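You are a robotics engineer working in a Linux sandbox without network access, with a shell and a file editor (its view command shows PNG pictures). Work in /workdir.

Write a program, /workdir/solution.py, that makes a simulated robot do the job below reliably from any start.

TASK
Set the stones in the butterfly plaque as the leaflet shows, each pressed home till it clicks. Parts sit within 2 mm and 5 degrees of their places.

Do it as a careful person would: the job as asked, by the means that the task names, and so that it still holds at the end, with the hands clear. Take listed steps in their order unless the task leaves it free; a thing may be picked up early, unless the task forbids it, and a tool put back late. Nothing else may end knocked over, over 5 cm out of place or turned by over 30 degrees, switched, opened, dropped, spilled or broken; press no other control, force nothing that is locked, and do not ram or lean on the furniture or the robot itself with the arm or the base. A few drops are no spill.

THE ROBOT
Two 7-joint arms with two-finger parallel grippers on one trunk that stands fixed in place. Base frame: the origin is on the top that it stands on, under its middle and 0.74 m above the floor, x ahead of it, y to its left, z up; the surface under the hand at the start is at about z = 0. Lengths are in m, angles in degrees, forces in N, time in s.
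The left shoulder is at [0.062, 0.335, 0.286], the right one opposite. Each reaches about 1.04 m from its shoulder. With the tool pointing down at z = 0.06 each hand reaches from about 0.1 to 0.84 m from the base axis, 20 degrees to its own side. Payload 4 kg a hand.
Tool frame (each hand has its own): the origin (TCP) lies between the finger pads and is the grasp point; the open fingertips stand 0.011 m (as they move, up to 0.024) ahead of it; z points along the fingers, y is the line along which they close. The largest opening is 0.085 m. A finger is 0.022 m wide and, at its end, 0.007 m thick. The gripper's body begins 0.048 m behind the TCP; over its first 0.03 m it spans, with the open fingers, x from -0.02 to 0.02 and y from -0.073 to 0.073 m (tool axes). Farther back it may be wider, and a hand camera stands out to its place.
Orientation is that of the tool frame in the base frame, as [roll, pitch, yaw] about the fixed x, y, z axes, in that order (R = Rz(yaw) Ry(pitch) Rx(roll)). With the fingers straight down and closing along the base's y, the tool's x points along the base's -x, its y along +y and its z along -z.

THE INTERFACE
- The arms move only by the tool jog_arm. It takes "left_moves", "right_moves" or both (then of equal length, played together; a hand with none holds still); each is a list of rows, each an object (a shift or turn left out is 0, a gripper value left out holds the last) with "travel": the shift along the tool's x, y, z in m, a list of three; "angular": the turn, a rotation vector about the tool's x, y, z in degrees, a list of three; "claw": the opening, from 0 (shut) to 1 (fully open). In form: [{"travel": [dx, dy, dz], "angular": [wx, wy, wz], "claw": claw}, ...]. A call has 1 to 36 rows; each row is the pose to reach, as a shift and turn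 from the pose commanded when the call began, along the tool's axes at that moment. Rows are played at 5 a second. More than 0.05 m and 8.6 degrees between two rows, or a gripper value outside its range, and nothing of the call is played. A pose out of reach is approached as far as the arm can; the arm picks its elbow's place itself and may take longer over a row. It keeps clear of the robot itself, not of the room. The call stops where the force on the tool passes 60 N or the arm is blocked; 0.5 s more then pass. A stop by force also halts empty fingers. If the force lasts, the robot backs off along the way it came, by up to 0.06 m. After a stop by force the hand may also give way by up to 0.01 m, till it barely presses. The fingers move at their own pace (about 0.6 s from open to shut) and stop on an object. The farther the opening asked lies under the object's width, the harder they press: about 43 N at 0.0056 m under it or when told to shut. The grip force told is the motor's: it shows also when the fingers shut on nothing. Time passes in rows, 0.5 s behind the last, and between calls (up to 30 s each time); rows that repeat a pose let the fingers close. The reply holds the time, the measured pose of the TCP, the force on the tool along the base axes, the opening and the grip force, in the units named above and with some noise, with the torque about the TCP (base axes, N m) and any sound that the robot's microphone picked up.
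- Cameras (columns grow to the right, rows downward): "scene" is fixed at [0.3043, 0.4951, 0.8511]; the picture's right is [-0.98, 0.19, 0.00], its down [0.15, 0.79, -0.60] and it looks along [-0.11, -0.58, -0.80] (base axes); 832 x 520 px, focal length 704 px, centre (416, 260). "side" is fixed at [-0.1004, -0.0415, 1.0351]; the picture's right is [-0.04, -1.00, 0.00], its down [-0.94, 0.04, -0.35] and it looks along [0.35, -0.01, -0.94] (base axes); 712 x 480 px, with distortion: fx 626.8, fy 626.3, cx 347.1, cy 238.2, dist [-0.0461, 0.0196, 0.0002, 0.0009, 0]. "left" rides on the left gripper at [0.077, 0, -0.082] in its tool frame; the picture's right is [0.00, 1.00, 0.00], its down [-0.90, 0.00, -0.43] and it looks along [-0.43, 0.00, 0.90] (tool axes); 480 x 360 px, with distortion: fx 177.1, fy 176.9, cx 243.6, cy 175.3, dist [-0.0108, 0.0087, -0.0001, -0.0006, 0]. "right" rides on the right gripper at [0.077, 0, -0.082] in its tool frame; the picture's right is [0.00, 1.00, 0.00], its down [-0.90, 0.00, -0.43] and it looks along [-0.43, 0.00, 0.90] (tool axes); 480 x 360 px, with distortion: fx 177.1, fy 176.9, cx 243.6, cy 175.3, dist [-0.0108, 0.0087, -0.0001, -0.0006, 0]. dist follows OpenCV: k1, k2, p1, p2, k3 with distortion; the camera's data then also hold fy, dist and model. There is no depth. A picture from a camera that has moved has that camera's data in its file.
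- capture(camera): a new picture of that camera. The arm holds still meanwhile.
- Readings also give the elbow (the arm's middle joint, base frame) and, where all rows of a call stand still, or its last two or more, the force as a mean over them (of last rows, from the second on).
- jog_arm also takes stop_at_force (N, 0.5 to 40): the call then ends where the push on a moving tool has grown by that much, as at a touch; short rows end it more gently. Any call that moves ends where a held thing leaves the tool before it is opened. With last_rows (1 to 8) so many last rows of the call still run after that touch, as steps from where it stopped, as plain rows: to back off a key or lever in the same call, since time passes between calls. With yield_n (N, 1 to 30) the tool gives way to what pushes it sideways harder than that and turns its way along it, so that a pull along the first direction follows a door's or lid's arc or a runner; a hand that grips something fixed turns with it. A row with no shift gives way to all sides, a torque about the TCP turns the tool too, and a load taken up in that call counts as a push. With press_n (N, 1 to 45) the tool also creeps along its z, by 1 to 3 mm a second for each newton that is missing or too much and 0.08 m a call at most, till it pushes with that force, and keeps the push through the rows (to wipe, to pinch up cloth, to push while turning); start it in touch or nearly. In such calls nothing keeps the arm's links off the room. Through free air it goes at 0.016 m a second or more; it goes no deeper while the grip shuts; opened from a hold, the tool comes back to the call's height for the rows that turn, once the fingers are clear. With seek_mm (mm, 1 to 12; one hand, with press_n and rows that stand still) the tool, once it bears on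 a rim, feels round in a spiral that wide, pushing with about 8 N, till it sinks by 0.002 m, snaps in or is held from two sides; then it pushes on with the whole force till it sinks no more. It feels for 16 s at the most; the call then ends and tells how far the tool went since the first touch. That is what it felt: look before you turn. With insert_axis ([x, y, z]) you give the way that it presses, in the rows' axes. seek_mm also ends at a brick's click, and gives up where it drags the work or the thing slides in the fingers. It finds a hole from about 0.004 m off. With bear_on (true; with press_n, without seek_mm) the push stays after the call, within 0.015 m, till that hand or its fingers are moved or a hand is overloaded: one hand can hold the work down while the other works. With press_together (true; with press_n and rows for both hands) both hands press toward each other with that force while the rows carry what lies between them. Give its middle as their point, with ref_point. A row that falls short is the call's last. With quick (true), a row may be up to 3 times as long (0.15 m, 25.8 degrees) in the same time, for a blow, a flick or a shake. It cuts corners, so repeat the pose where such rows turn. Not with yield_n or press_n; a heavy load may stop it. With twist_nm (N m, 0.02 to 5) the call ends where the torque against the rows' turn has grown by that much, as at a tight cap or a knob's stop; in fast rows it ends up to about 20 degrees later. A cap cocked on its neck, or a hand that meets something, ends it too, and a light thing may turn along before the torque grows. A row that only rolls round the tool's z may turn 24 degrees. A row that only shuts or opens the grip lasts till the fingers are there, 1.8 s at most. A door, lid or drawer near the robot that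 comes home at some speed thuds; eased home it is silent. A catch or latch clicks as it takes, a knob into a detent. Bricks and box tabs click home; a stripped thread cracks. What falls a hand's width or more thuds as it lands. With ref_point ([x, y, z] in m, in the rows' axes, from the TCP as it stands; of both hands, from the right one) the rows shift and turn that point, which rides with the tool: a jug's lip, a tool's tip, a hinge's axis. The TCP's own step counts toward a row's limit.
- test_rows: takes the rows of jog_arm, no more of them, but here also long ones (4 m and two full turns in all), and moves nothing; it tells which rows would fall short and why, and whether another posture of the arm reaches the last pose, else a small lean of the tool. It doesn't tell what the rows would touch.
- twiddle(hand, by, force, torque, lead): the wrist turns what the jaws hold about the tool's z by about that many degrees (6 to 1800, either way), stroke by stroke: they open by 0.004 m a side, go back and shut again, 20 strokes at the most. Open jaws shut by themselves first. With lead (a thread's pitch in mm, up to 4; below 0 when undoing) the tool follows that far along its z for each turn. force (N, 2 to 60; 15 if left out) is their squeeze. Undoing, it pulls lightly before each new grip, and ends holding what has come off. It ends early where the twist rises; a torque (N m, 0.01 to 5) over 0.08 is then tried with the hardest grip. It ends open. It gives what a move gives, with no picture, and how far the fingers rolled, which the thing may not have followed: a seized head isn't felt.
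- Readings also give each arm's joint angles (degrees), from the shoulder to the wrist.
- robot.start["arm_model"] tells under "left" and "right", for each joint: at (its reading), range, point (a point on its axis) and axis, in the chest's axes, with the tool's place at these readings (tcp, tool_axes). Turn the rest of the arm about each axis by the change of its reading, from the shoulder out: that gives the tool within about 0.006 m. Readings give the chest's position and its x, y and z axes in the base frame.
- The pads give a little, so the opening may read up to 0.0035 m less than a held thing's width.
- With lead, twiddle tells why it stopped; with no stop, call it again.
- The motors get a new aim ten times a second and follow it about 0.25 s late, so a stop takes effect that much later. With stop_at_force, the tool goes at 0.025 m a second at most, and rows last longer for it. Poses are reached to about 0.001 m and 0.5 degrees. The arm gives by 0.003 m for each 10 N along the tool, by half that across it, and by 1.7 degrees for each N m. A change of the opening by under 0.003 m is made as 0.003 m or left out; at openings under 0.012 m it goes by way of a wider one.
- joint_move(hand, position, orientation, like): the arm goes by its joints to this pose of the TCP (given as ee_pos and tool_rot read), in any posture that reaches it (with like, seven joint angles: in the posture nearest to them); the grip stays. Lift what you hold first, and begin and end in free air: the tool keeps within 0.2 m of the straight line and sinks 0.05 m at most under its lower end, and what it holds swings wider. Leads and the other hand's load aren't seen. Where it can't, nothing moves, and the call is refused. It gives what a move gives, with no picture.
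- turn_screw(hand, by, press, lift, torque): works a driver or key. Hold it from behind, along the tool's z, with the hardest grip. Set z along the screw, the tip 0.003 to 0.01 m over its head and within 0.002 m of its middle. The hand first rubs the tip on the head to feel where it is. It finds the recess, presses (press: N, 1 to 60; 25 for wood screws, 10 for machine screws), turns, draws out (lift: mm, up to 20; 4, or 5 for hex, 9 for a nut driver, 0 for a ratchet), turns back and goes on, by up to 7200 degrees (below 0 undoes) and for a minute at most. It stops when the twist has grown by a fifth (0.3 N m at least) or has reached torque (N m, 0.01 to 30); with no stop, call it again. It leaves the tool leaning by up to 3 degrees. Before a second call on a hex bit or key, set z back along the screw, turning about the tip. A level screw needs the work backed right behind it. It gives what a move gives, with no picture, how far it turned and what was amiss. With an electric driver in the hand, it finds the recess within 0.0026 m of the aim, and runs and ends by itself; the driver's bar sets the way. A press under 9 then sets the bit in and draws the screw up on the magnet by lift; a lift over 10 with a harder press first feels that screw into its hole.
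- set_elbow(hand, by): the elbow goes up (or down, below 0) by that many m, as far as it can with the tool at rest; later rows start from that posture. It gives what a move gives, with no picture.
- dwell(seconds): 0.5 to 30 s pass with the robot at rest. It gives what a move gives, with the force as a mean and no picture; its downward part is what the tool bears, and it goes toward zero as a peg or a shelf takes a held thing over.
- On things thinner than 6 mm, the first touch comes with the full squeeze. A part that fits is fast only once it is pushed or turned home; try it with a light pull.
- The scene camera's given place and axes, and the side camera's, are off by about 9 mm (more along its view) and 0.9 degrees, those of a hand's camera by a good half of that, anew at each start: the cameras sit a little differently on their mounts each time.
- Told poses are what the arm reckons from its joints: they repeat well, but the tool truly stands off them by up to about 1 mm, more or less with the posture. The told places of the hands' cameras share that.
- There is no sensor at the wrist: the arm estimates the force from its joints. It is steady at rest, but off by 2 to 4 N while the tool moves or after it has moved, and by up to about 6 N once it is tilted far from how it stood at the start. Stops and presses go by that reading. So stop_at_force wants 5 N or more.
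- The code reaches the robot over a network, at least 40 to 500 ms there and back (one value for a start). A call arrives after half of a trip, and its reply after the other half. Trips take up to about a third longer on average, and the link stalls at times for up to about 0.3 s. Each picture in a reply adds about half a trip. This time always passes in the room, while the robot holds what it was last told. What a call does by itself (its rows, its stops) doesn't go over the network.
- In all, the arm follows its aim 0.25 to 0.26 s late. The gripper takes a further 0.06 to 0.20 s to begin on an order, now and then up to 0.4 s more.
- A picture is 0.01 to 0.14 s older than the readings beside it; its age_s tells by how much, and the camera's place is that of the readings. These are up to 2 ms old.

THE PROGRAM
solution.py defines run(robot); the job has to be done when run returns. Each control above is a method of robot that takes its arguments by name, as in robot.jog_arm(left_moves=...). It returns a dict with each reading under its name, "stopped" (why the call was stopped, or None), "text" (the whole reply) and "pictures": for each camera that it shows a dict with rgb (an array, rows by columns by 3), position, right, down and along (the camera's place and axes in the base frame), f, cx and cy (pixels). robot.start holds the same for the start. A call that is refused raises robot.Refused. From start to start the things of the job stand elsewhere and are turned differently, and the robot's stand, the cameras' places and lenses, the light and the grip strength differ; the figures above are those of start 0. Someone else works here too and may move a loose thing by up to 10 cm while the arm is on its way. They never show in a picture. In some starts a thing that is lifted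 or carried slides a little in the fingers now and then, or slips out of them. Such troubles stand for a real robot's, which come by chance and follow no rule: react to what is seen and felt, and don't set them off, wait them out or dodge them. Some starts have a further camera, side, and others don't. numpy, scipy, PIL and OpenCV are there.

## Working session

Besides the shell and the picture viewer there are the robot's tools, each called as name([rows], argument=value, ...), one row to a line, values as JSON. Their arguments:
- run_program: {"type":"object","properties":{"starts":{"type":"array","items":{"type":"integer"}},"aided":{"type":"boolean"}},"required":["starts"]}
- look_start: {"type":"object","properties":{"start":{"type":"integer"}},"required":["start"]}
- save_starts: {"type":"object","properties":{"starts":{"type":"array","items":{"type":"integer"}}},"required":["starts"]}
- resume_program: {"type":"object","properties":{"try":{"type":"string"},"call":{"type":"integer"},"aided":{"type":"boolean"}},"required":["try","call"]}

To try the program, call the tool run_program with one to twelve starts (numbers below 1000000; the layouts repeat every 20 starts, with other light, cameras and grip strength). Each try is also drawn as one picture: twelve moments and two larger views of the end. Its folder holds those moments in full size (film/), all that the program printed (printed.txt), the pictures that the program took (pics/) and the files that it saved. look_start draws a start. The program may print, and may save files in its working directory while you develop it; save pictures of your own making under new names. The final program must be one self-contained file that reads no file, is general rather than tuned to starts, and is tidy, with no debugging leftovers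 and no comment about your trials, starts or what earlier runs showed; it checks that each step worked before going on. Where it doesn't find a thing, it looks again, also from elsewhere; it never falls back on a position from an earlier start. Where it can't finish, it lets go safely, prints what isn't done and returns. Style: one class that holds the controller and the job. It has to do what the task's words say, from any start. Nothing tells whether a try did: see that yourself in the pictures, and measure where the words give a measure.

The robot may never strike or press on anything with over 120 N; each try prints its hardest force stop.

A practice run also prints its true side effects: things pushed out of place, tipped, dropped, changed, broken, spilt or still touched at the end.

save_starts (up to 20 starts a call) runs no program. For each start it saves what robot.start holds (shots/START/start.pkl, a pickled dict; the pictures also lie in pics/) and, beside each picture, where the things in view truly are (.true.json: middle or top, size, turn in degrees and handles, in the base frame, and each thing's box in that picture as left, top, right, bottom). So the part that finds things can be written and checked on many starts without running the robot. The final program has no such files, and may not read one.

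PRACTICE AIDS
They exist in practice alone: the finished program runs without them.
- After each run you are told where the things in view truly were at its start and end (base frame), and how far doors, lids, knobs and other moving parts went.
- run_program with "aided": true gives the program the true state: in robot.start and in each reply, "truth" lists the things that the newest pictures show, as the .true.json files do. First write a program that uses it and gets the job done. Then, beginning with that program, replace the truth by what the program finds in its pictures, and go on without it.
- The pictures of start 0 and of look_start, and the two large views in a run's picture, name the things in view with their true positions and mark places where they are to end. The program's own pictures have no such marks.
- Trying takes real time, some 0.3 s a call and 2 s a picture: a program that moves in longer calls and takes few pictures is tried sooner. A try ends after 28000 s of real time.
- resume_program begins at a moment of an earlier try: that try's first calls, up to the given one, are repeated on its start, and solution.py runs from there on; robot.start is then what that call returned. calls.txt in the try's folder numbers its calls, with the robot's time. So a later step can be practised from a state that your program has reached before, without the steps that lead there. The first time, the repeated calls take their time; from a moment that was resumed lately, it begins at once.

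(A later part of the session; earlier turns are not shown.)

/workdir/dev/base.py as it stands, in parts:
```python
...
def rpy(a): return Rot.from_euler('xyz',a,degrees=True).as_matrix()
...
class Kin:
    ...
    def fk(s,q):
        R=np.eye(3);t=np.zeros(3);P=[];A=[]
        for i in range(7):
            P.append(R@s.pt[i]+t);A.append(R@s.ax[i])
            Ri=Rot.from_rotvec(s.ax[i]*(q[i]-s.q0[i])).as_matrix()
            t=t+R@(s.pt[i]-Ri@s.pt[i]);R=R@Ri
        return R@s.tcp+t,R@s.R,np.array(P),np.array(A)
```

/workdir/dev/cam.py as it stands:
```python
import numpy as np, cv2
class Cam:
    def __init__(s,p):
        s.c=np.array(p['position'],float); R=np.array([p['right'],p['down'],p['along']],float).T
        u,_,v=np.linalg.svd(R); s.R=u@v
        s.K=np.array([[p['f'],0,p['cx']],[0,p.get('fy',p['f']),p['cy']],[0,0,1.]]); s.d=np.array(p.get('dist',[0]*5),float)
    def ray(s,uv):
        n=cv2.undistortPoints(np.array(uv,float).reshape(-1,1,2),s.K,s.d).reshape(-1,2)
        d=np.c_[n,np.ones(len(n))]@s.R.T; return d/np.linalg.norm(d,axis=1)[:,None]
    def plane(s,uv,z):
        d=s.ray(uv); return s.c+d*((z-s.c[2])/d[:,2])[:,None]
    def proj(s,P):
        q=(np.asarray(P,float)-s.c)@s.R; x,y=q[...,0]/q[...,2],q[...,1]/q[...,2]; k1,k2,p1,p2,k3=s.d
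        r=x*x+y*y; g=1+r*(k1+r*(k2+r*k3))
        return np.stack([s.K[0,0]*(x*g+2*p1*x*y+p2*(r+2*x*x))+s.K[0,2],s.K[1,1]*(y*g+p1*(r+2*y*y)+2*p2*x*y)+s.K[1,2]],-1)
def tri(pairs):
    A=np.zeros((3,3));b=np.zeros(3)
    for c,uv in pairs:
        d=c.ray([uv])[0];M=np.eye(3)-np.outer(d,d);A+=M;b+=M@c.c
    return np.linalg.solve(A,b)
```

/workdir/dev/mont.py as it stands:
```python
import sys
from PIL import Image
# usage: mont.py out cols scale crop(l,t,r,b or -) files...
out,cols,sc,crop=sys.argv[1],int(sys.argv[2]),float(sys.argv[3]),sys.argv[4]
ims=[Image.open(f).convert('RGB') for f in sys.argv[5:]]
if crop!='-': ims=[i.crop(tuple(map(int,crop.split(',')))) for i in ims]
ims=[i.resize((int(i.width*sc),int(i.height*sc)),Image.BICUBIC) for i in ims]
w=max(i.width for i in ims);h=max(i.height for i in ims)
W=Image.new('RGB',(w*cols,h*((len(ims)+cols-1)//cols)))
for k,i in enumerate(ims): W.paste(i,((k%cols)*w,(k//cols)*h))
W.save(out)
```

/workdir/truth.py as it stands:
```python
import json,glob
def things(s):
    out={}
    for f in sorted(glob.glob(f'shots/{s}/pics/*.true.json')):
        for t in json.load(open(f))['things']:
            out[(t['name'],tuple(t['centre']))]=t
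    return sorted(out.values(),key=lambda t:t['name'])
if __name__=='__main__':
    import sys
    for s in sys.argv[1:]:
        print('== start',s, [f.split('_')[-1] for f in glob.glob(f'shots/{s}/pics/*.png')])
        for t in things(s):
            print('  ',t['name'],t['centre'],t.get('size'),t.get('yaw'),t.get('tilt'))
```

View /workdir/start0/pics/000_scene.png

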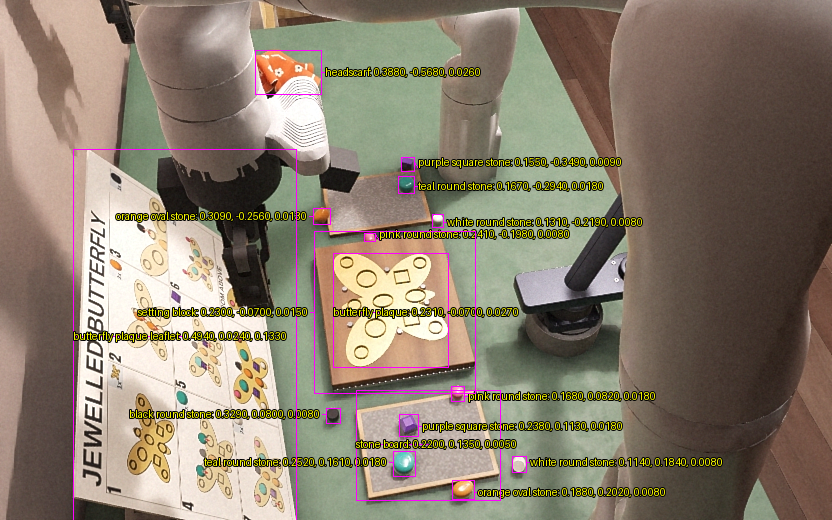

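```bash
cd /workdir && cat dev/fitplaque.py && python3 truth.py 0 3 && ls runs/005_start11 runs/005_start11/pics | head -80 && head -c 1500 shots/0/pics/*scene.true.json
```

```text
import sys,pickle; sys.path.insert(0,'dev')
from cam import *
from base import rpy,Rot
from scipy.optimize import least_squares
from scipy.ndimage import map_coordinates, gaussian_filter, gaussian_filter1d
np.set_printoptions(suppress=True,linewidth=150)
S=pickle.load(open('runs/005_start11/shots.pkl','rb'))
V=[s for s in S if s[0]=='pl']
st=pickle.load(open('shots/11/start.pkl','rb'))
c0=Cam(st['pictures']['left']); p0=np.array(st['left_ee_pos']); R0=rpy(st['left_tool_rot'])
mt=R0.T@(c0.c-p0); mR=R0.T@c0.R
mt=np.array([.077,0,-.082]);mR=Rot.from_euler('xyz',[-25.46,0,90],degrees=True).as_matrix()
MODE=sys.argv[1] if len(sys.argv)>1 else 'c'
print('nominal',mt,Rot.from_matrix(mR).as_euler('xyz',degrees=True))
for v in V[:0]:
    c=Cam(v[2]); Rt=c.R@mR.T; print(((c.c-Rt@mt)-v[3]['left_ee_pos']).round(4)*1000, Rot.from_matrix(Rt@rpy(v[3]['left_tool_rot']).T).as_rotvec(degrees=True).round(2))
# ellipses: cx,cy,a,b,ang(mm,deg)
E=np.array([[32.5,50,52,29,55],[-32,38,46,25,138],[0,0,65,14,0]],float)
def ell(e,t):
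    a=np.radians(e[4]);R=np.array([[np.cos(a),-np.sin(a)],[np.sin(a),np.cos(a)]])
    p=np.c_[e[2]*np.cos(t),e[3]*np.sin(t)]@R.T+e[:2]; n=np.c_[e[3]*np.cos(t),e[2]*np.sin(t)]@R.T
    return p,n/np.linalg.norm(n,axis=1)[:,None]
def inside(e,p,m):
    a=np.radians(e[4]);R=np.array([[np.cos(a),-np.sin(a)],[np.sin(a),np.cos(a)]])
    q=(p-e[:2])@R; return (q[:,0]/(e[2]+m))**2+(q[:,1]/(e[3]+m))**2<1
def full(E): return [E[0],E[0]*[1,-1,1,1,-1],E[1],E[1]*[1,-1,1,1,-1],E[2]]
t=np.linspace(0,2*np.pi,120,endpoint=False)
def outline(E,keep=None):
    F=full(E);P=[];N=[];K=[]
    for i,e in enumerate(F):
        p,n=ell(e,t);P.append(p);N.append(n)
        k=np.ones(len(p),bool)
        for j,f in enumerate(F):
            if j!=i:k&=~inside(f,p,5)
        if i==4: k&=(p[:,0]<-54)
        K.append(k)
    if keep is None: keep=np.concatenate(K)
    return np.concatenate(P)[keep],np.concatenate(N)[keep],keep
def cam(v,x,dv):
    c=Cam(v[2]); Rt=c.R@mR.T; pt=c.c-Rt@mt
    if MODE=='r': pt=np.array(v[3]['left_ee_pos'])
    c.c=pt+Rt@(mt+x[:3]*1e-3)+dv[:3]*1e-3; c.R=Rot.from_rotvec(dv[3:]*1e-2).as_matrix()@Rt@Rot.from_rotvec(x[3:6]*1e-2).as_matrix()@mR
    return c
def world(P,x,z):
    a=x[8]*1e-2;R=np.array([[np.cos(a),-np.sin(a)],[np.sin(a),np.cos(a)]])
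    return np.c_[(P@R.T+x[6:8])*1e-3+[0.28,0.03],np.full(len(P),(z+x[9])*1e-3)]
ZP=26.5
bl=np.concatenate([np.c_[np.linspace(-85,85,20),np.full(20,s*115)] for s in(1,-1)]+[np.c_[np.full(20,s*95),np.linspace(-105,105,20)] for s in(1,-1)])
bn=np.repeat([[0,1],[0,-1],[1,0],[-1,0]],20,0)
def measure(img,uv,n,rad):
    s=np.arange(-rad-2,rad+2.01,0.25); q=uv[:,None]+n[:,None]*s[None,:,None]
    pr=map_coordinates(img,[q[...,1],q[...,0]],order=1,mode='nearest')
    g=-gaussian_filter1d(pr,3,axis=1,order=1)*4
    g[:,:8]=0;g[:,-8:]=0
    k=g.argmax(1); i=np.arange(len(k)); k=k.clip(1,len(s)-2)
    a,b,c=g[i,k-1],g[i,k],g[i,k+1]; off=s[k]+0.25*0.5*(a-c)/np.minimum(a-2*b+c,-1e-9)
    ok=(b>4)&(abs(off)<rad-0.3)&(uv[:,0]>8)&(uv[:,0]<472)&(uv[:,1]>8)&(uv[:,1]<200)
    return uv+n*off[:,None],ok
if __name__=='__main__':
    x=np.zeros(11); D=np.zeros((len(V),6))
    for it,rad in enumerate([12,8,6,4,3,3,2,2]):
        P,N,keep=outline(E); obs=[]
        for v,d in zip(V,D):
            c=cam(v,x,d); im=v[2]['rgb'].astype(float)
            uv=c.proj(world(P,x,ZP)); tn=c.proj(world(P+N@[[0,1],[-1,0]]*.1,x,ZP))-uv; n=tn@[[0,1],[-1,0]]; n/=np.linalg.norm(n,axis=1)[:,None]
            n*=np.sign(((c.proj(world(P+N*.1,x,ZP))-uv)*n).sum(1))[:,None]
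            m,ok=measure(im[...,1],uv,n,rad); obs.append((m,n,ok))
        def res(z):
            x=z[:11];Ez=z[11:26].reshape(3,5);D=z[26:].reshape(-1,6); r=[]
            P,_,_=outline(Ez,keep); W=world(P,x,ZP)
            for v,d,(m,n,ok) in zip(V,D,obs):
                r.append((((cam(v,x,d).proj(W)-m)*n).sum(1)+x[10])[ok]/0.5)
            free=it>=2
            r+= [x[:6]/5,[x[9]/5,x[10]/.3],(D/[.4,.4,.4,.1,.1,.1]).ravel()*(1 if it>3 else 10),((Ez-E)*(0.05 if free else 0.5)).ravel(),[Ez[2,1]*100,Ez[2,4]*100,(Ez[0,0]-32)*50,x[6]*.1,x[7]*.1]]
            return np.concatenate(r)
        o=least_squares(res,np.r_[x,E.ravel(),D.ravel()],loss='soft_l1',max_nfev=6)
        x=o.x[:11];E=o.x[11:26].reshape(3,5);D=o.x[26:].reshape(-1,6)
        print(it,x.round(2),np.median(abs(o.fun))*.5,len(o.fun))
    print(E.round(2));print(D.round(2))
    P,_,_=outline(E); print(P.min(0),P.max(0))
    pickle.dump((x,E,D),open('dev/plq.pkl','wb'))
== start 0 ['scene.png', 'left.png', 'right.png', 'side.png']
   black round stone [0.329, 0.08, 0.008] [0.016, 0.016, 0.016] -124.0 180
   butterfly plaque [0.231, -0.07, 0.027] [0.191, 0.14, 0.006] -90.0 0
   butterfly plaque leaflet [0.494, 0.024, 0.133] [0.42, 0.193, 0.265] -86.0 0
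   headscarf [0.388, -0.568, 0.026] None None None
   orange oval stone [0.188, 0.202, 0.008] [0.018, 0.026, 0.016] -78.0 0
   orange oval stone [0.309, -0.256, 0.013] [0.018, 0.026, 0.016] 107.0 37
   pink round stone [0.168, 0.082, 0.018] [0.016, 0.016, 0.016] 179.0 0
   pink round stone [0.241, -0.198, 0.008] [0.016, 0.016, 0.016] 2.0 90
   purple square stone [0.238, 0.113, 0.018] [0.018, 0.018, 0.016] -166.0 0
   purple square stone [0.155, -0.349, 0.009] [0.018, 0.018, 0.016] 150.0 90
   setting block [0.23, -0.07, 0.015] [0.23, 0.19, 0.029] -90.0 0
   stone board [0.22, 0.135, 0.005] [0.115, 0.16, 0.01] -90.0 0
   teal round stone [0.252, 0.161, 0.018] [0.026, 0.026, 0.016] 25.0 0
   teal round stone [0.167, -0.294, 0.018] [0.026, 0.026, 0.016] -57.0 0
   white round stone [0.114, 0.184, 0.008] [0.016, 0.016, 0.016] -69.0 135
   white round stone [0.131, -0.219, 0.008] [0.016, 0.016, 0.016] 174.0 0
== start 3 ['scene.png', 'left.png', 'right.png', 'side.png']
   black round stone [0.262, 0.215, 0.018] [0.016, 0.016, 0.016] 61.0 0
   butterfly plaque [0.231, 0.03, 0.027] [0.191, 0.14, 0.006] -90.0 0
   butterfly plaque leaflet [0.482, 0.088, 0.133] [0.42, 0.193, 0.265] -98.0 0
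   orange oval stone [0.132, 0.301, 0.008] [0.018, 0.026, 0.016] -60.0 0
   orange oval stone [0.288, -0.267, 0.008] [0.018, 0.026, 0.016] 101.0 180
   pink round stone [0.131, 0.247, 0.008] [0.016, 0.016, 0.016] 149.0 0
   pink round stone [0.31, -0.192, 0.008] [0.016, 0.016, 0.016] -41.0 0
   purple square stone [0.231, 0.249, 0.018] [0.018, 0.018, 0.016] 74.0 0
   purple square stone [0.125, -0.228, 0.008] [0.018, 0.018, 0.016] -61.0 0
   setting block [0.23, 0.03, 0.015] [0.23, 0.19, 0.029] -90.0 0
   stone board [0.22, 0.235, 0.005] [0.115, 0.16, 0.01] -90.0 0
   stone board [0.22, -0.175, 0.005] [0.115, 0.16, 0.01] -90.0 0
   teal round stone [0.312, 0.187, 0.013] [0.026, 0.026, 0.016] -58.0 29
   teal round stone [0.221, -0.182, 0.018] [0.026, 0.026, 0.016] -91.0 0
   white round stone [0.229, 0.287, 0.018] [0.016, 0.016, 0.016] -172.0 0
   white round stone [0.196, -0.109, 0.008] [0.016, 0.016, 0.016] -24.0 0
runs/005_start11:
calls.txt
film
film.png
pics
printed.txt
shots.pkl
solution.py

runs/005_start11/pics:
000_left.json
000_left.png
000_right.json
000_right.png
000_scene.json
000_scene.png
000_side.json
000_side.png
002_right.json
002_right.png
005_left.json
005_left.png
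007_left.json
007_left.png
009_left.json
009_left.png
012_left.json
012_left.png
015_left.json
015_left.png
017_left.json
017_left.png
020_left.json
020_left.png
022_left.json
022_left.png
025_left.json
025_left.png
027_left.json
027_left.png
029_left.json
029_left.png
032_left.json
032_left.png
034_left.json
034_left.png
037_left.json
037_left.png
039_left.json
039_left.png
041_left.json
041_left.png
044_left.json
044_left.png
046_left.json
046_left.png
049_left.json
049_left.png
052_left.json
052_left.png
055_left.json
055_left.png
057_left.json
057_left.png
059_left.json
059_left.png
062_left.json
062_left.png
064_left.json
064_left.png
067_left.json
067_left.png
071_left.json
071_left.png
072_scene.json
072_scene.png
073_side.json
073_side.png
{"time_s": 0.0, "things": [{"name": "black round stone", "centre": [0.329, 0.08, 0.008], "size": [0.016, 0.016, 0.016], "yaw": -124.0, "tilt": 180, "foot_top_z": [0.0, 0.016], "box": [326, 408, 340, 423]}, {"name": "orange oval stone", "centre": [0.188, 0.202, 0.008], "size": [0.018, 0.026, 0.016], "yaw": -78.0, "tilt": 0, "foot_top_z": [0.0, 0.016], "box": [452, 480, 474, 499]}, {"name": "orange oval stone", "centre": [0.309, -0.256, 0.013], "size": [0.018, 0.026, 0.016], "yaw": 107.0, "tilt": 37, "foot_top_z": [-0.002, 0.029], "box": [313, 208, 330, 224]}, {"name": "teal round stone", "centre": [0.252, 0.161, 0.018], "size": [0.026, 0.026, 0.016], "yaw": 25.0, "tilt": 0, "foot_top_z": [0.01, 0.026], "box": [393, 451, 415, 476]}, {"name": "pink round stone", "centre": [0.168, 0.082, 0.018], "size": [0.016, 0.016, 0.016], "yaw": 179.0, "tilt": 0, "foot_top_z": [0.01, 0.026], "box": [451, 386, 464, 401]}, {"name": "purple square stone", "centre": [0.238, 0.113, 0.018], "size": [0.018, 0.018, 0.016], "yaw": -166.0, "tilt": 0, "foot_top_z":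 [0.01, 0.026], "box": [399, 414, 418, 436]}, {"name": "white round stone", "centre": [0.114, 0.184, 0.008], "size": [0.016, 0.016, 0.016], "yaw": -69.0, "tilt": 135, "foot_top_z": [-0.005, 0.022], "box": [512, 456, 526, 472]}, {"name": "teal round stone", "centre": [0.167, -0.294, 0.018], "size": [0.026, 0.026, 0.016], "yaw": -57.0, "tilt": 0, "foot_top_z": [0.01, 0.026], "box": [398, 176, 414, 193]}, {"name": "pink round stone", "centre": [0
```

```bash
cd /workdir && cat > dev/stats.py <<'E'
import sys; sys.path.insert(0,'.')
from truth import things
import numpy as np
for s in range(20):
    T=things(s); b=[t for t in T if t['name']=='setting block'][0]['centre']
    st=[t for t in T if t['name'].endswith('stone')]
    out=[]
    for t in st:
        c=np.array(t['centre']); d=min(np.hypot(c[0]-.062,abs(c[1])-.335),9)
        nn=min(np.linalg.norm((np.array(u['centre'])-c)[:2]) for u in st if u is not t)
        db=np.linalg.norm(np.maximum(np.abs(c[:2]-b[:2])-[.095,.115],0))
        f=[]
        if t['tilt']>5: f.append('T%d'%t['tilt'])
        if d<.12: f.append('base%d'%(d*1e3))
        if nn<.033: f.append('nn%d'%(nn*1e3))
        if db<.025: f.append('blk%d'%(db*1e3))
        if c[0]-b[0]>.12: f.append('far%d'%((c[0]-b[0])*1e3))
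        if f: out.append(t['name'].split()[0][:3]+':'+','.join(f))
    print(s,len(st),b[:2],' '.join(out))
E
python3 dev/stats.py; ls runs/005_start11/pics/*left.png | sed -n '14,29p' | xargs python3 dev/mont.py /tmp/m.png 4 0.8 -
```

```text
0 11 [0.23, -0.07] bla:T180 ora:T37 pin:T90,blk12 pur:T90,base94 tea:base112 whi:T135
1 11 [0.33, -0.12] bla:T90,blk11 ora:T135 tea:T34
2 11 [0.33, -0.07] bla:T180 ora:T180 pin:blk22 tea:T37 whi:T134 whi:T90
3 11 [0.23, 0.03] ora:base77 ora:T180 pin:base111 tea:T29 whi:blk24
4 11 [0.33, 0.03] bla:T180,blk12 ora:T180 pin:T90,blk16 pur:T90 tea:T36 whi:T180,blk12
5 11 [0.28, -0.07] ora:T90,blk21
6 11 [0.33, 0.03] ora:T90 pin:T90 tea:T36 whi:T90 whi:T90
7 11 [0.33, -0.07] bla:T90 ora:T35 pin:T180 pin:T90,blk9 pur:T90 tea:T34
8 11 [0.23, 0.03] ora:T90 ora:T90 pur:base73 pur:T90 tea:T30 whi:T90
9 11 [0.33, -0.02] bla:T180,blk11 ora:T180,blk8 tea:T36 tea:T180 whi:T90
10 11 [0.33, -0.07] bla:T90 ora:T180 pin:T134 whi:T90
11 11 [0.28, 0.03] pur:T36
12 11 [0.28, 0.03] ora:T90 whi:T90 whi:T90
13 11 [0.33, -0.07] bla:T90 pin:T90 pur:T90,blk17 tea:T36 whi:T90,blk21
14 11 [0.33, -0.02] pin:T90,blk11 pur:T43 whi:T90
15 11 [0.28, 0.08] bla:blk24 pin:blk23 pin:T90 pur:T35,blk21 tea:T36 whi:T90,blk19 whi:T90
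16 11 [0.23, -0.02] pin:T180,base105 pin:T90 whi:T90
17 11 [0.33, 0.08] ora:T39 pin:nn31 pur:nn31 whi:T180,blk9Traceback (most recent call last):
  File "/workdir/dev/stats.py", line 5, in <module>
    T=things(s); b=[t for t in T if t['name']=='setting block'][0]['centre']
                   ~~~~~~~~~~~~~~~~~~~~~~~~~~~~~~~~~~~~~~~~~~~~^^^
IndexError: list index out of range
```

View /tmp/m.png

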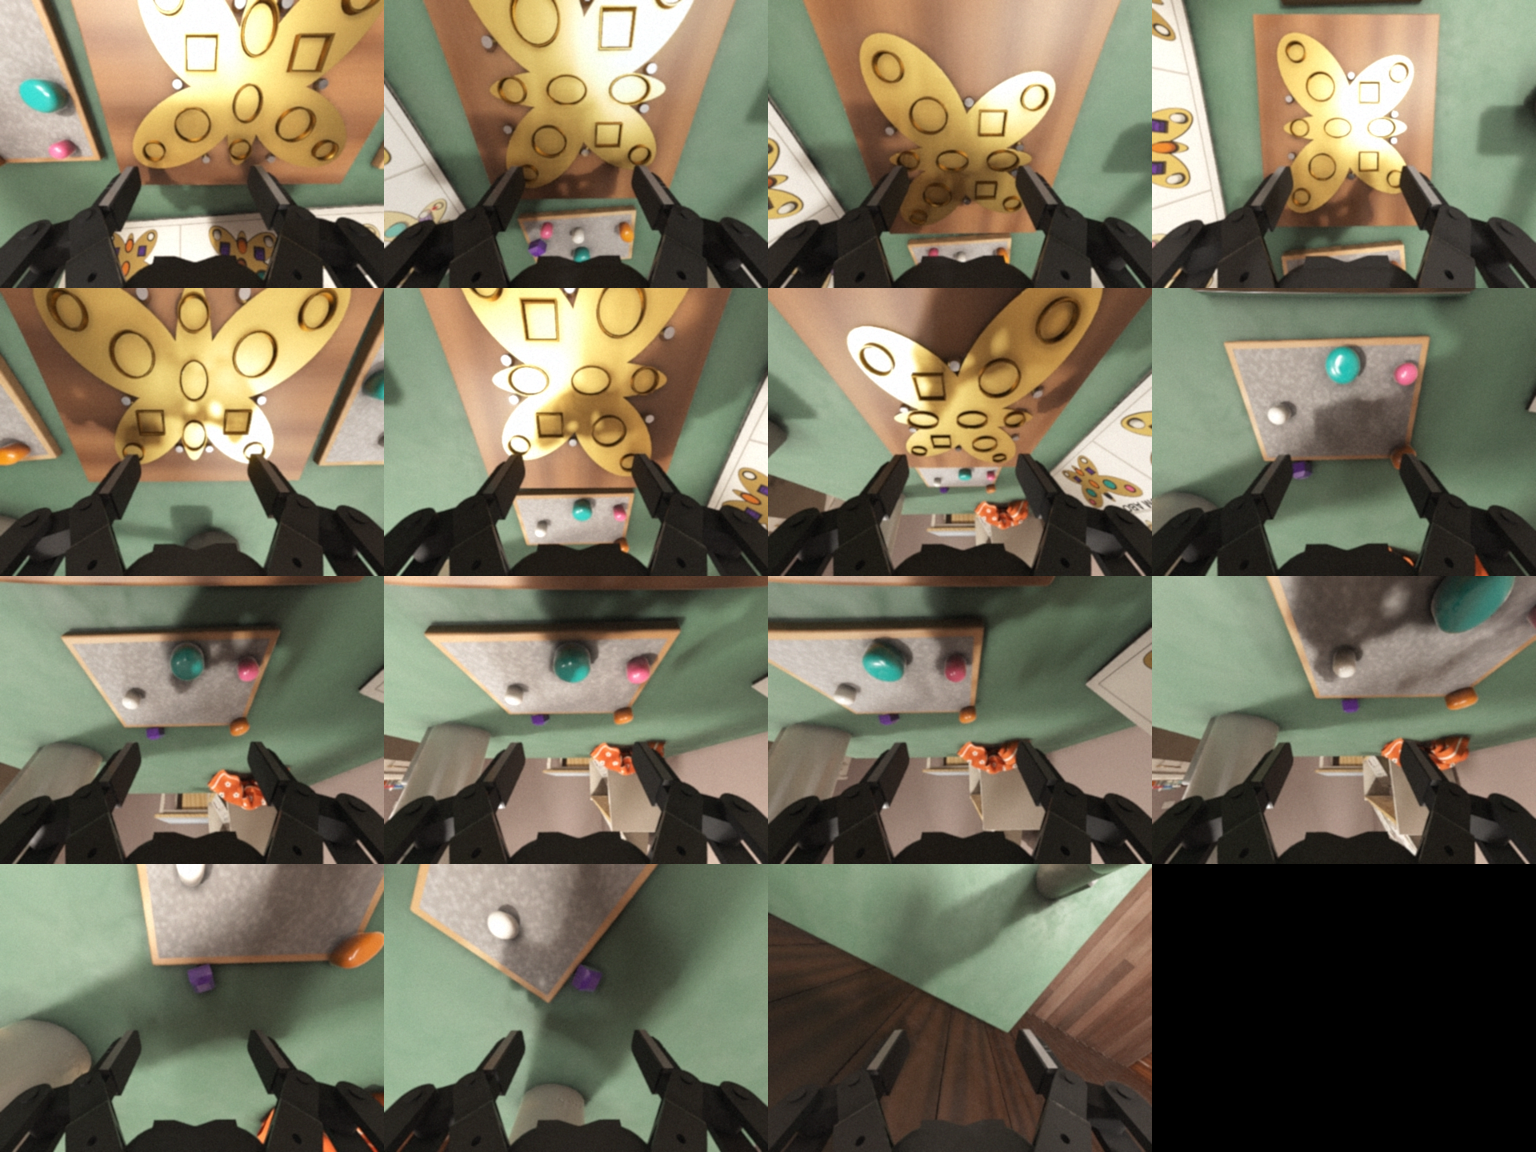

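```bash
cd /workdir && cat > /tmp/a.py <<'E'
import sys,pickle; sys.path.insert(0,'dev')
from base import *
np.set_printoptions(suppress=True,linewidth=150,precision=4)
st=pickle.load(open('shots/0/start.pkl','rb'))
for h in('left','right'):
    K=Kin(st,h); p,R,P,A=K.fk(np.zeros(7)); print(h,np.degrees(K.lim).T);print(np.c_[P,A]);print(p,R)
for s in range(20):
    st=pickle.load(open(f'shots/{s}/start.pkl','rb'))
    print(s,st['left_ee_pos'],np.round(st['left_tool_rot']),st['right_ee_pos'],np.round(st['right_tool_rot']),np.round(st['left_joint angles']),np.round(st['right_joint angles']),st['chest position'])
print({k:(v if k!='rgb' else 0) for k,v in st['pictures']['left'].items()})
E
python3 /tmp/a.py; cat runs/007_start11/calls.txt | head -20; cat runs/008_start8/printed.txt | head -20
```

```text
left [[-175. -126. -175.    2. -175. -117. -175.]
 [ 175.  126.  175.  145.  175.  117.  175.]]
[[ 0.06    0.33    0.1575  0.      0.     -1.    ]
 [ 0.06    0.3354  0.2858 -0.0004  1.      0.    ]
 [ 0.06    0.3418  0.4962 -0.     -0.      1.    ]
 [ 0.06    0.3354  0.7066 -0.0005  1.     -0.0001]
 [ 0.06    0.329   0.915   0.      0.      1.    ]
 [ 0.0599  0.3289  1.0209 -0.0006  1.     -0.0001]
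 [ 0.0599  0.3287  1.1884 -0.      0.      1.    ]]
[0.0599 0.3287 1.3304] [[-1.      0.0007 -0.    ]
 [-0.0007 -1.      0.    ]
 [-0.      0.      1.    ]]
right [[-175. -126. -175.    2. -175. -117. -175.]
 [ 175.  126.  175.  145.  175.  117.  175.]]
[[ 0.0602 -0.33    0.1575  0.      0.      1.    ]
 [ 0.0603 -0.3354  0.2858 -0.0004  1.      0.    ]
 [ 0.0602 -0.3417  0.4962  0.     -0.     -1.    ]
 [ 0.0603 -0.3353  0.7066 -0.0004  1.     -0.0001]
 [ 0.0603 -0.3289  0.915  -0.     -0.     -1.    ]
 [ 0.0603 -0.3288  1.021  -0.0005  1.     -0.0001]
 [ 0.0603 -0.3286  1.1884 -0.     -0.0001 -1.    ]]
[ 0.0603 -0.3286  1.3305] [[-1.      0.0006  0.    ]
 [-0.0006 -1.      0.0001]
 [ 0.      0.0001  1.    ]]
0 [0.367, 0.0836, 0.3427] [-180.    0.  180.] [0.525, -0.4312, 0.2766] [-180.    0. -180.] [ 25.  12. -17.  87.   4.  82. 138.] [  22.   31.   56.   83.  -26.   80. -144.] [0.0001, -0.0, 0.2858]
1 [0.4598, 0.0227, 0.3588] [180.   0. 180.] [0.4817, -0.5403, 0.2948] [ 180.    0. -180.] [ 17.  32. -41.  61.  20.  94. 128.] [  -2.   26.   39.   81.  -16.   79. -139.] [-0.0, 0.0001, 0.2858]
2 [0.5416, 0.0484, 0.2869] [ 180.    0. -180.] [0.415, -0.3511, 0.2773] [-180.    0.  180.] [ 21.  37. -20.  60.  12.  85. 142.] [-59.  40. -95. 101.  40.  85. 138.] [-0.0001, -0.0, 0.2859]
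3 [0.4038, 0.2203, 0.3384] [-180.    0. -180.] [0.4339, -0.1516, 0.3501] [-180.   -0.  180.] [-24.  12. -50.  92.   9.  80. 152.] [ -3.  18. -40.  81.  12.  85. 143.] [-0.0, -0.0, 0.2858]
4 [0.4785, 0.258, 0.2596] [-180.    0. -180.] [0.4354, -0.1479, 0.3304] [ 180.    0. -180.] [-24.  26. -50.  92.  21.  72. 150.] [ -1.  19. -38.  84.  12.  81. 143.] [-0.0002, -0.0001, 0.2856]
5 [0.4532, 0.0784, 0.2979] [-180.    0. -180.] [0.4642, -0.2829, 0.2757] [-180.    0. -180.] [  8.  27. -39.  79.  17.  79. 133.] [-40.  34. -77.  93.  34.  80. 140.] [-0.0, -0.0001, 0.2859]
6 [0.4952, 0.2249, 0.2796] [-180.    0. -180.] [0.4276, -0.1692, 0.3231] [-180.    0. -180.] [-20.  29. -52.  85.  23.  77. 146.] [ -5.  16. -38.  88.  10.  79. 146.] [-0.0002, -0.0001, 0.2858]
7 [0.443, 0.1259, 0.2949] [ 180.    0. -180.] [0.5002, -0.3094, 0.295] [-180.    0.  180.] [  2.  22. -39.  86.  14.  76. 138.] [-39.  37. -74.  84.  35.  85. 145.] [0.0001, 0.0001, 0.2857]
8 [0.4989, 0.215, 0.3069] [ 180.    0. -180.] [0.4364, -0.1448, 0.294] [180.   0. 180.] [-16.  28. -49.  80.  21.  81. 147.] [ -0.  20. -37.  89.  12.  75. 142.] [-0.0001, -0.0001, 0.2857]
9 [0.4412, 0.1281, 0.274] [-180.   -0.  180.] [0.4769, -0.2617, 0.3085] [-180.    0. -180.] [  2.  23. -37.  89.  14.  73. 139.] [-35.  34. -76.  86.  33.  86. 139.] [0.0, 0.0, 0.2858]
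10 [0.4438, 0.1202, 0.2707] [-180.   -0. -180.] [0.4595, -0.2902, 0.335] [180.   0. 180.] [  5.  23. -34.  89.  13.  72. 139.] [-42.  30. -79.  85.  30.  88. 144.] [0.0, -0.0, 0.2857]
11 [0.4551, 0.2968, 0.3183] [180.   0. 180.] [0.4353, -0.1475, 0.328] [-180.    0. -180.] [-42.  27. -72.  89.  26.  83. 149.] [ -3.  19. -40.  84.  12.  81. 142.] [-0.0001, -0.0, 0.2859]
12 [0.4105, 0.2072, 0.287] [-180.    0.  180.] [0.4256, -0.1733, 0.3073] [180.   0. 180.] [-32.  25. -73.  98.  24.  76. 135.] [-11.  18. -46.  91.  13.  77. 144.] [-0.0, -0.0, 0.2859]
13 [0.5378, 0.0771, 0.2938] [180.   0. 180.] [0.4405, -0.3193, 0.353] [180.   0. 180.] [ 15.  35. -26.  63.  15.  85. 142.] [-51.  29. -84.  86.  29.  90. 148.] [0.0001, 0.0001, 0.2858]
14 [0.4444, 0.1191, 0.3114] [-180.    0.  180.] [0.4938, -0.2271, 0.2711] [ 180.    0. -180.] [  5.  22. -35.  83.  12.  79. 140.] [-24.  33. -62.  86.  30.  78. 140.] [-0.0002, 0.0001, 0.2857]
15 [0.4881, 0.2382, 0.2717] [-180.   -0. -180.] [0.4519, -0.0845, 0.2937] [-180.    0. -180.] [-16.  25. -41.  88.  17.  74. 152.] [ 13.  25. -30.  81.  12.  78. 137.] [0.0, -0.0002, 0.2857]
16 [0.4145, 0.1985, 0.3129] [180.   0. 180.] [0.4198, -0.1872, 0.3133] [ 180.    0. -180.] [ -4.  12. -30.  93.   6.  76. 153.] [-15.  17. -48.  92.  12.  77. 146.] [-0.0001, 0.0, 0.2858]
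17 [0.4681, 0.2751, 0.2791] [-180.    0.  180.] [0.4516, -0.0833, 0.3343] [-180.    0. -180.] [-39.  49. -96.  92.  49.  93. 124.] [ 20.  22. -19.  75.   7.  84. 142.] [0.0001, -0.0002, 0.2859]
18 [0.4589, 0.025, 0.3633] [-180.    0. -180.] [0.402, -0.4163, 0.2801] [-180.    0. -180.] [ 29.  28. -15.  61.   7.  92. 138.] [  49.   24.   88.  105.  -25.   76. -134.] [-0.0001, 0.0001, 0.2858]
19 [0.4473, 0.1073, 0.3226] [ 180.    0. -180.] [0.4734, -0.2675, 0.2923] [ 180.    0. -180.] [ 11.  21. -27.  80.  10.  81. 141.] [-38.  38. -81.  89.  38.  86. 135.] [-0.0, 0.0, 0.2858]
{'position': array([0.3705, 0.108 , 0.4044]), 'right': array([-0.0027,  1.    , -0.0021]), 'down': array([0.9023, 0.0033, 0.431 ]), 'along': array([ 0.4311, -0.0008, -0.9023]), 'f': 177.1, 'cx': 243.6, 'cy': 175.3, 'fy': 176.9, 'dist': array([-0.0108,  0.0087, -0.0001, -0.0006,  0.    ]), 'model': 'radial', 'age_s': 0.051, 'rgb': 0}
1 3.2 s jog_arm
2 4.7 s jog_arm
3 5.8 s jog_arm
4 5.9 s capture
5 7.1 s jog_arm
6 8.3 s jog_arm
7 9.6 s jog_arm
8 9.8 s capture
9 11.3 s jog_arm
10 12.4 s jog_arm
11 13.5 s jog_arm
12 13.6 s capture
13 16.7 s jog_arm
14 18.0 s jog_arm
15 19.3 s jog_arm
16 20.5 s jog_arm
17 21.8 s jog_arm
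18 23.0 s jog_arm
19 24.3 s jog_arm
20 25.6 s jog_arm
left go [0.4689 0.215  0.3669] err [ 0.1 -0.3  0. ] [0.  0.  0.2] stop None F [1.0, 1.5, 0.2] open 0.0851 0.0 clock 1.2 pics []
jm [38. 12. 51. 24. 17. 19. 29.] dt 3.0 real 2.2 [-1.4  0.  -1.7  0.1  0.2 -0.1 -0.5]
jm [  1.   0.   2.   0.   0.   0. 180.] dt 9.8 real 6.6 [ 0.9 -0.1  1.2  0.2 -0.3 -0.2  0.2]
jm [ 1.  0.  1.  0.  0.  0. 20.] dt 1.9 real 1.5 [-1.1  0.  -1.3  0.1  0.1 -0.1 -0.1]
jm [26. 10.  1.  0.  0. 10.  0.] dt 2.0 real 1.5 [-0.4  0.2 -0.9 -0.1  0.7  0.2 -0.8]
jm [ 0.  0.  1.  0. 59.  0.  1.] dt 3.8 real 2.7 [ 0.  -0.1  0.2  0.  -0.4 -0.2  0.1]
jm [ 0.  0.  0.  0. 60.  0. 40.] dt 3.8 real 2.8 [-1.2  0.1 -1.7 -0.1  0.8  0.1 -0.9]
left go [0.28 0.   0.15] err [-0.1 -0.3 -0.1] [ 0. -0.  0.] stop None F [1.1, 2.5, 1.1] open 0.0851 0.2 clock 27.4 pics []
  pred-act [ 0.2 -0.1  0.3  0.1 -0.3 -0.   0.3] [47.7, 23.9, -11.4, 109.1, 6.3, 47.6, 17.6]
left go [0.28 0.   0.15] err [ 0.4  0.4 -0.3] [-0.1 -0.2 -0. ] stop None F [-0.8, 3.1, 0.4] open 0.0851 0.1 clock 30.8 pics []
  pred-act [-0.2  0.3 -0.4 -0.3  0.2  0.4 -0.2] [29.4, 28.1, -37.2, 108.8, 21.9, 50.1, 102.4]
left go [ 0.25 -0.1   0.12] err [-0.1  0.1  0.4] [-0.2   0.21 -0.11] stop None F [-0.5, 4.5, 2.0] open 0.0851 0.1 clock 34.2 pics []
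  pred-act [ 0.4 -0.4  0.4 -0.   0.4 -0.  -0.7] [6.8, 49.5, -60.0, 135.3, -23.5, -23.3, 72.9]
left go [ 0.25 -0.1   0.12] err [-0.6 -0.2  0.8] [ 0. -0.  0.] stop None F [-2.0, 0.5, 0.6] open 0.0851 0.1 clock 37.8 pics []
  pred-act [ 0.3  0.2  0.9 -0.  -0.6  0.   0.6] [81.5, 54.1, 20.7, 65.4, -4.4, 90.2, 26.2]
left go [0.3  0.1  0.12] err [ -35.6 -140.7    0.2] [ 14.16  20.14 -74.8 ] stop None F [-0.9, 1.7, 0.5] open 0.0851 0.1 clock 41.9 pics []
  pred-act [-18.2 -54.2 -48.8  39.6  29.6 -68.8 -78.8] [100.3, 80.1, 100.2, 84.8, -59.7, 111.6, 48.2]
```

```bash
cd /workdir && cat > /tmp/a.py <<'E'
import sys,pickle; sys.path.insert(0,'dev')
from base import *
from cam import Cam
np.set_printoptions(suppress=True,linewidth=150,precision=2)
M=[]
for s in range(20):
    st=pickle.load(open(f'shots/{s}/start.pkl','rb'))
    o=[]
    for h in('left','right'):
        c=Cam(st['pictures'][h]); R=rpy(st[h+'_tool_rot']); o+=list(R.T@(c.c-st[h+'_ee_pos'])*1e3)+list(Rot.from_matrix(R.T@c.R).as_euler('xyz',degrees=True))+[c.K[0,0],c.K[0,2],c.K[1,2]]
    M.append(o)
M=np.array(M);print(M[:6]);print(M.mean(0));print(M.std(0))
for f in ('runs/005_start11/shots.pkl','runs/007_start11/shots.pkl'):
  S=pickle.load(open(f,'rb'))
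  for t,h,p,r in S[:24]:
    c=Cam(p);R=rpy(r[h+'_tool_rot']); print(t,h,R.T@(c.c-r[h+'_ee_pos'])*1e3,Rot.from_matrix(R.T@c.R).as_euler('xyz',degrees=True),np.round(r[h+'_tool_rot']))
E
python3 /tmp/a.py
```

```text
[[ 76.7   -0.9  -81.9  -25.49   0.01  89.93 177.1  243.6  175.3   77.1    0.39 -81.3  -25.42   0.03  89.96 177.1  243.6  175.3 ]
 [ 77.7   -0.36 -81.7  -25.49   0.01  90.03 177.1  243.6  175.3   76.4    0.14 -81.4  -25.5    0.    89.99 177.1  243.6  175.3 ]
 [ 77.    -1.27 -82.   -25.45   0.06  89.99 177.1  243.6  175.3   76.96   0.82 -81.54 -25.36   0.08  89.93 177.1  243.6  175.3 ]
 [ 77.7    1.1  -82.   -25.47   0.01  90.05 177.1  243.6  175.3   76.34  -0.8  -81.77 -25.41   0.02  90.02 177.1  243.6  175.3 ]
 [ 77.56   0.64 -81.94 -25.37   0.07  90.03 177.1  243.6  175.3   76.26  -0.27 -81.83 -25.4    0.08  90.   177.1  243.6  175.3 ]
 [ 78.06  -0.17 -81.94 -25.53  -0.07  90.05 177.1  243.6  175.3   76.06   0.53 -81.53 -25.49  -0.06  90.05 177.1  243.6  175.3 ]]
[ 76.86  -0.05 -81.94 -25.47  -0.    90.   177.1  243.6  175.3   76.95  -0.02 -81.54 -25.46  -0.    90.   177.1  243.6  175.3 ]
[0.71 0.77 0.15 0.06 0.07 0.04 0.   0.   0.   0.55 0.59 0.17 0.07 0.06 0.04 0.   0.   0.  ]
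room right [ 77.07   0.9  -81.3 ] [-25.55   0.04  89.94] [180.   0.  60.]
room left [ 77.3   1.1 -81.8] [-25.55  -0.1   90.05] [180.   0. 180.]
pl left [ 77.7   0.8 -82.1] [-25.52  -0.1   90.02] [180.   0. 180.]
pl left [ 76.67   1.15 -82.  ] [-25.48  -0.07  90.07] [ 180.    0. -120.]
pl left [ 75.7    0.29 -81.97] [-25.39  -0.    90.13] [180.  -0. -60.]
pl left [ 76.39  -0.89 -81.93] [-25.41   0.03  90.11] [-180.   -0.    0.]
pl left [ 77.14  -1.05 -81.7 ] [-25.54   0.09  90.06] [180.   0.  60.]
pl left [ 75.46  -0.25 -82.13] [-25.42   0.05  90.09] [180.   0.   0.]
pl left [ 75.97   0.06 -82.07] [-25.39   0.07  89.98] [-180.   -0.  -60.]
pl left [ 76.43   0.83 -82.13] [-25.46  -0.06  89.99] [ 180.    0. -120.]
pl left [ 77.66   0.76 -81.84] [-25.54  -0.03  90.01] [-180.    0.  180.]
pl left [ 77.64   1.08 -81.56] [-25.59  -0.07  90.  ] [ 180.   -0. -180.]
pl left [ 77.74   0.88 -82.06] [-25.59  -0.09  90.04] [ 180.   -0. -180.]
pl left [ 77.54   1.22 -81.66] [-25.57  -0.13  90.03] [ 180.   -0. -180.]
pl left [ 76.23   0.54 -81.84] [-25.44   0.01  90.11] [-180.   -0.  -90.]
pl left [ 75.76   1.02 -81.63] [-25.37  -0.05  90.08] [180.   0. -90.]
pl left [ 76.55   0.34 -81.96] [-25.45   0.07  90.05] [-180.  -20.  -90.]
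pl left [ 76.6   -0.86 -81.9 ] [-25.51   0.11  90.08] [180.   0.   0.]
pl left [ 78.03  -0.91 -81.59] [-25.61   0.04  90.03] [-180.   -0.   90.]
pl left [ 77.3   -0.64 -82.04] [-25.54  -0.01  90.02] [180.  25.  90.]
st left [ 77.99  -0.84 -81.83] [-25.64   0.05  90.06] [-180.   -0.   90.]
st left [ 77.03  -0.81 -82.13] [-25.52   0.01  90.07] [-180.   25.   90.]
st left [ 77.42  -0.9  -82.33] [-25.55  -0.04  90.04] [-180.   40.   90.]
st left [ 77.12  -0.67 -82.73] [-25.6    0.05  90.  ] [180.  40.  90.]
pre left [ 76.2    0.96 -82.1 ] [-25.45  -0.08  90.02] [180.   0. -90.]
held left [ 76.29   0.74 -81.74] [-25.41  -0.02  89.99] [-180.   -0.  -90.]
over left [ 76.3    0.31 -81.8 ] [-25.4   -0.07  89.99] [180.   0. -90.]
in left [ 76.3    1.04 -81.91] [-25.44  -0.    90.06] [-180.    0.  -90.]
after left [ 76.1    0.77 -81.7 ] [-25.4    0.01  89.99] [180.   0. -90.]
pre left [ 76.4    0.64 -81.8 ] [-25.42  -0.03  90.09] [180.   0. -90.]
held left [ 75.8   0.7 -81.8] [-25.42  -0.06  90.08] [180.   0. -90.]
over left [ 76.29   0.61 -81.83] [-25.45   0.02  90.  ] [180.  -0. -90.]
in left [ 76.43   0.76 -81.7 ] [-25.46  -0.03  90.04] [-180.   -0.  -90.]
after left [ 76.29   0.71 -81.63] [-25.42  -0.03  90.  ] [180.  -0. -90.]
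pre left [ 76.11   0.97 -81.77] [-25.38  -0.04  90.04] [-180.    0.  -90.]
held left [ 76.1    0.86 -82.  ] [-25.4   -0.1   90.09] [-180.    0.  -90.]
over left [ 76.11   0.56 -81.97] [-25.38  -0.06  89.98] [-180.    0.  -90.]
in left [ 76.35   0.57 -81.84] [-25.43  -0.05  89.99] [-180.    0.  -90.]
after left [ 75.89   0.86 -82.23] [-25.4   -0.04  90.05] [180.  -0. -90.]
after left [ 76.     0.77 -81.9 ] [-25.41   0.01  90.07] [180.   0. -90.]
pre left [ 75.74   0.29 -81.8 ] [-25.45  -0.01  90.  ] [-180.    0.  -60.]
held left [ 76.42  -0.03 -81.84] [-25.43   0.11  90.01] [-180.   -0.  -60.]
over left [ 76.04   0.2  -81.77] [-25.41   0.02  90.  ] [-180.   -0.  -90.]
in left [ 76.06   0.63 -82.04] [-25.37  -0.04  89.98] [-180.    0.  -90.]
after left [ 76.44   0.83 -81.77] [-25.46   0.03  90.08] [-180.   -0.  -90.]
pre left [ 75.84   0.74 -82.27] [-25.36  -0.06  90.05] [180.  -0. -90.]
held left [ 76.19   1.1  -82.33] [-25.42   0.01  90.04] [180.  -0. -90.]
over left [ 75.9    0.27 -82.  ] [-25.37  -0.04  90.04] [-180.    0.  -90.]
```

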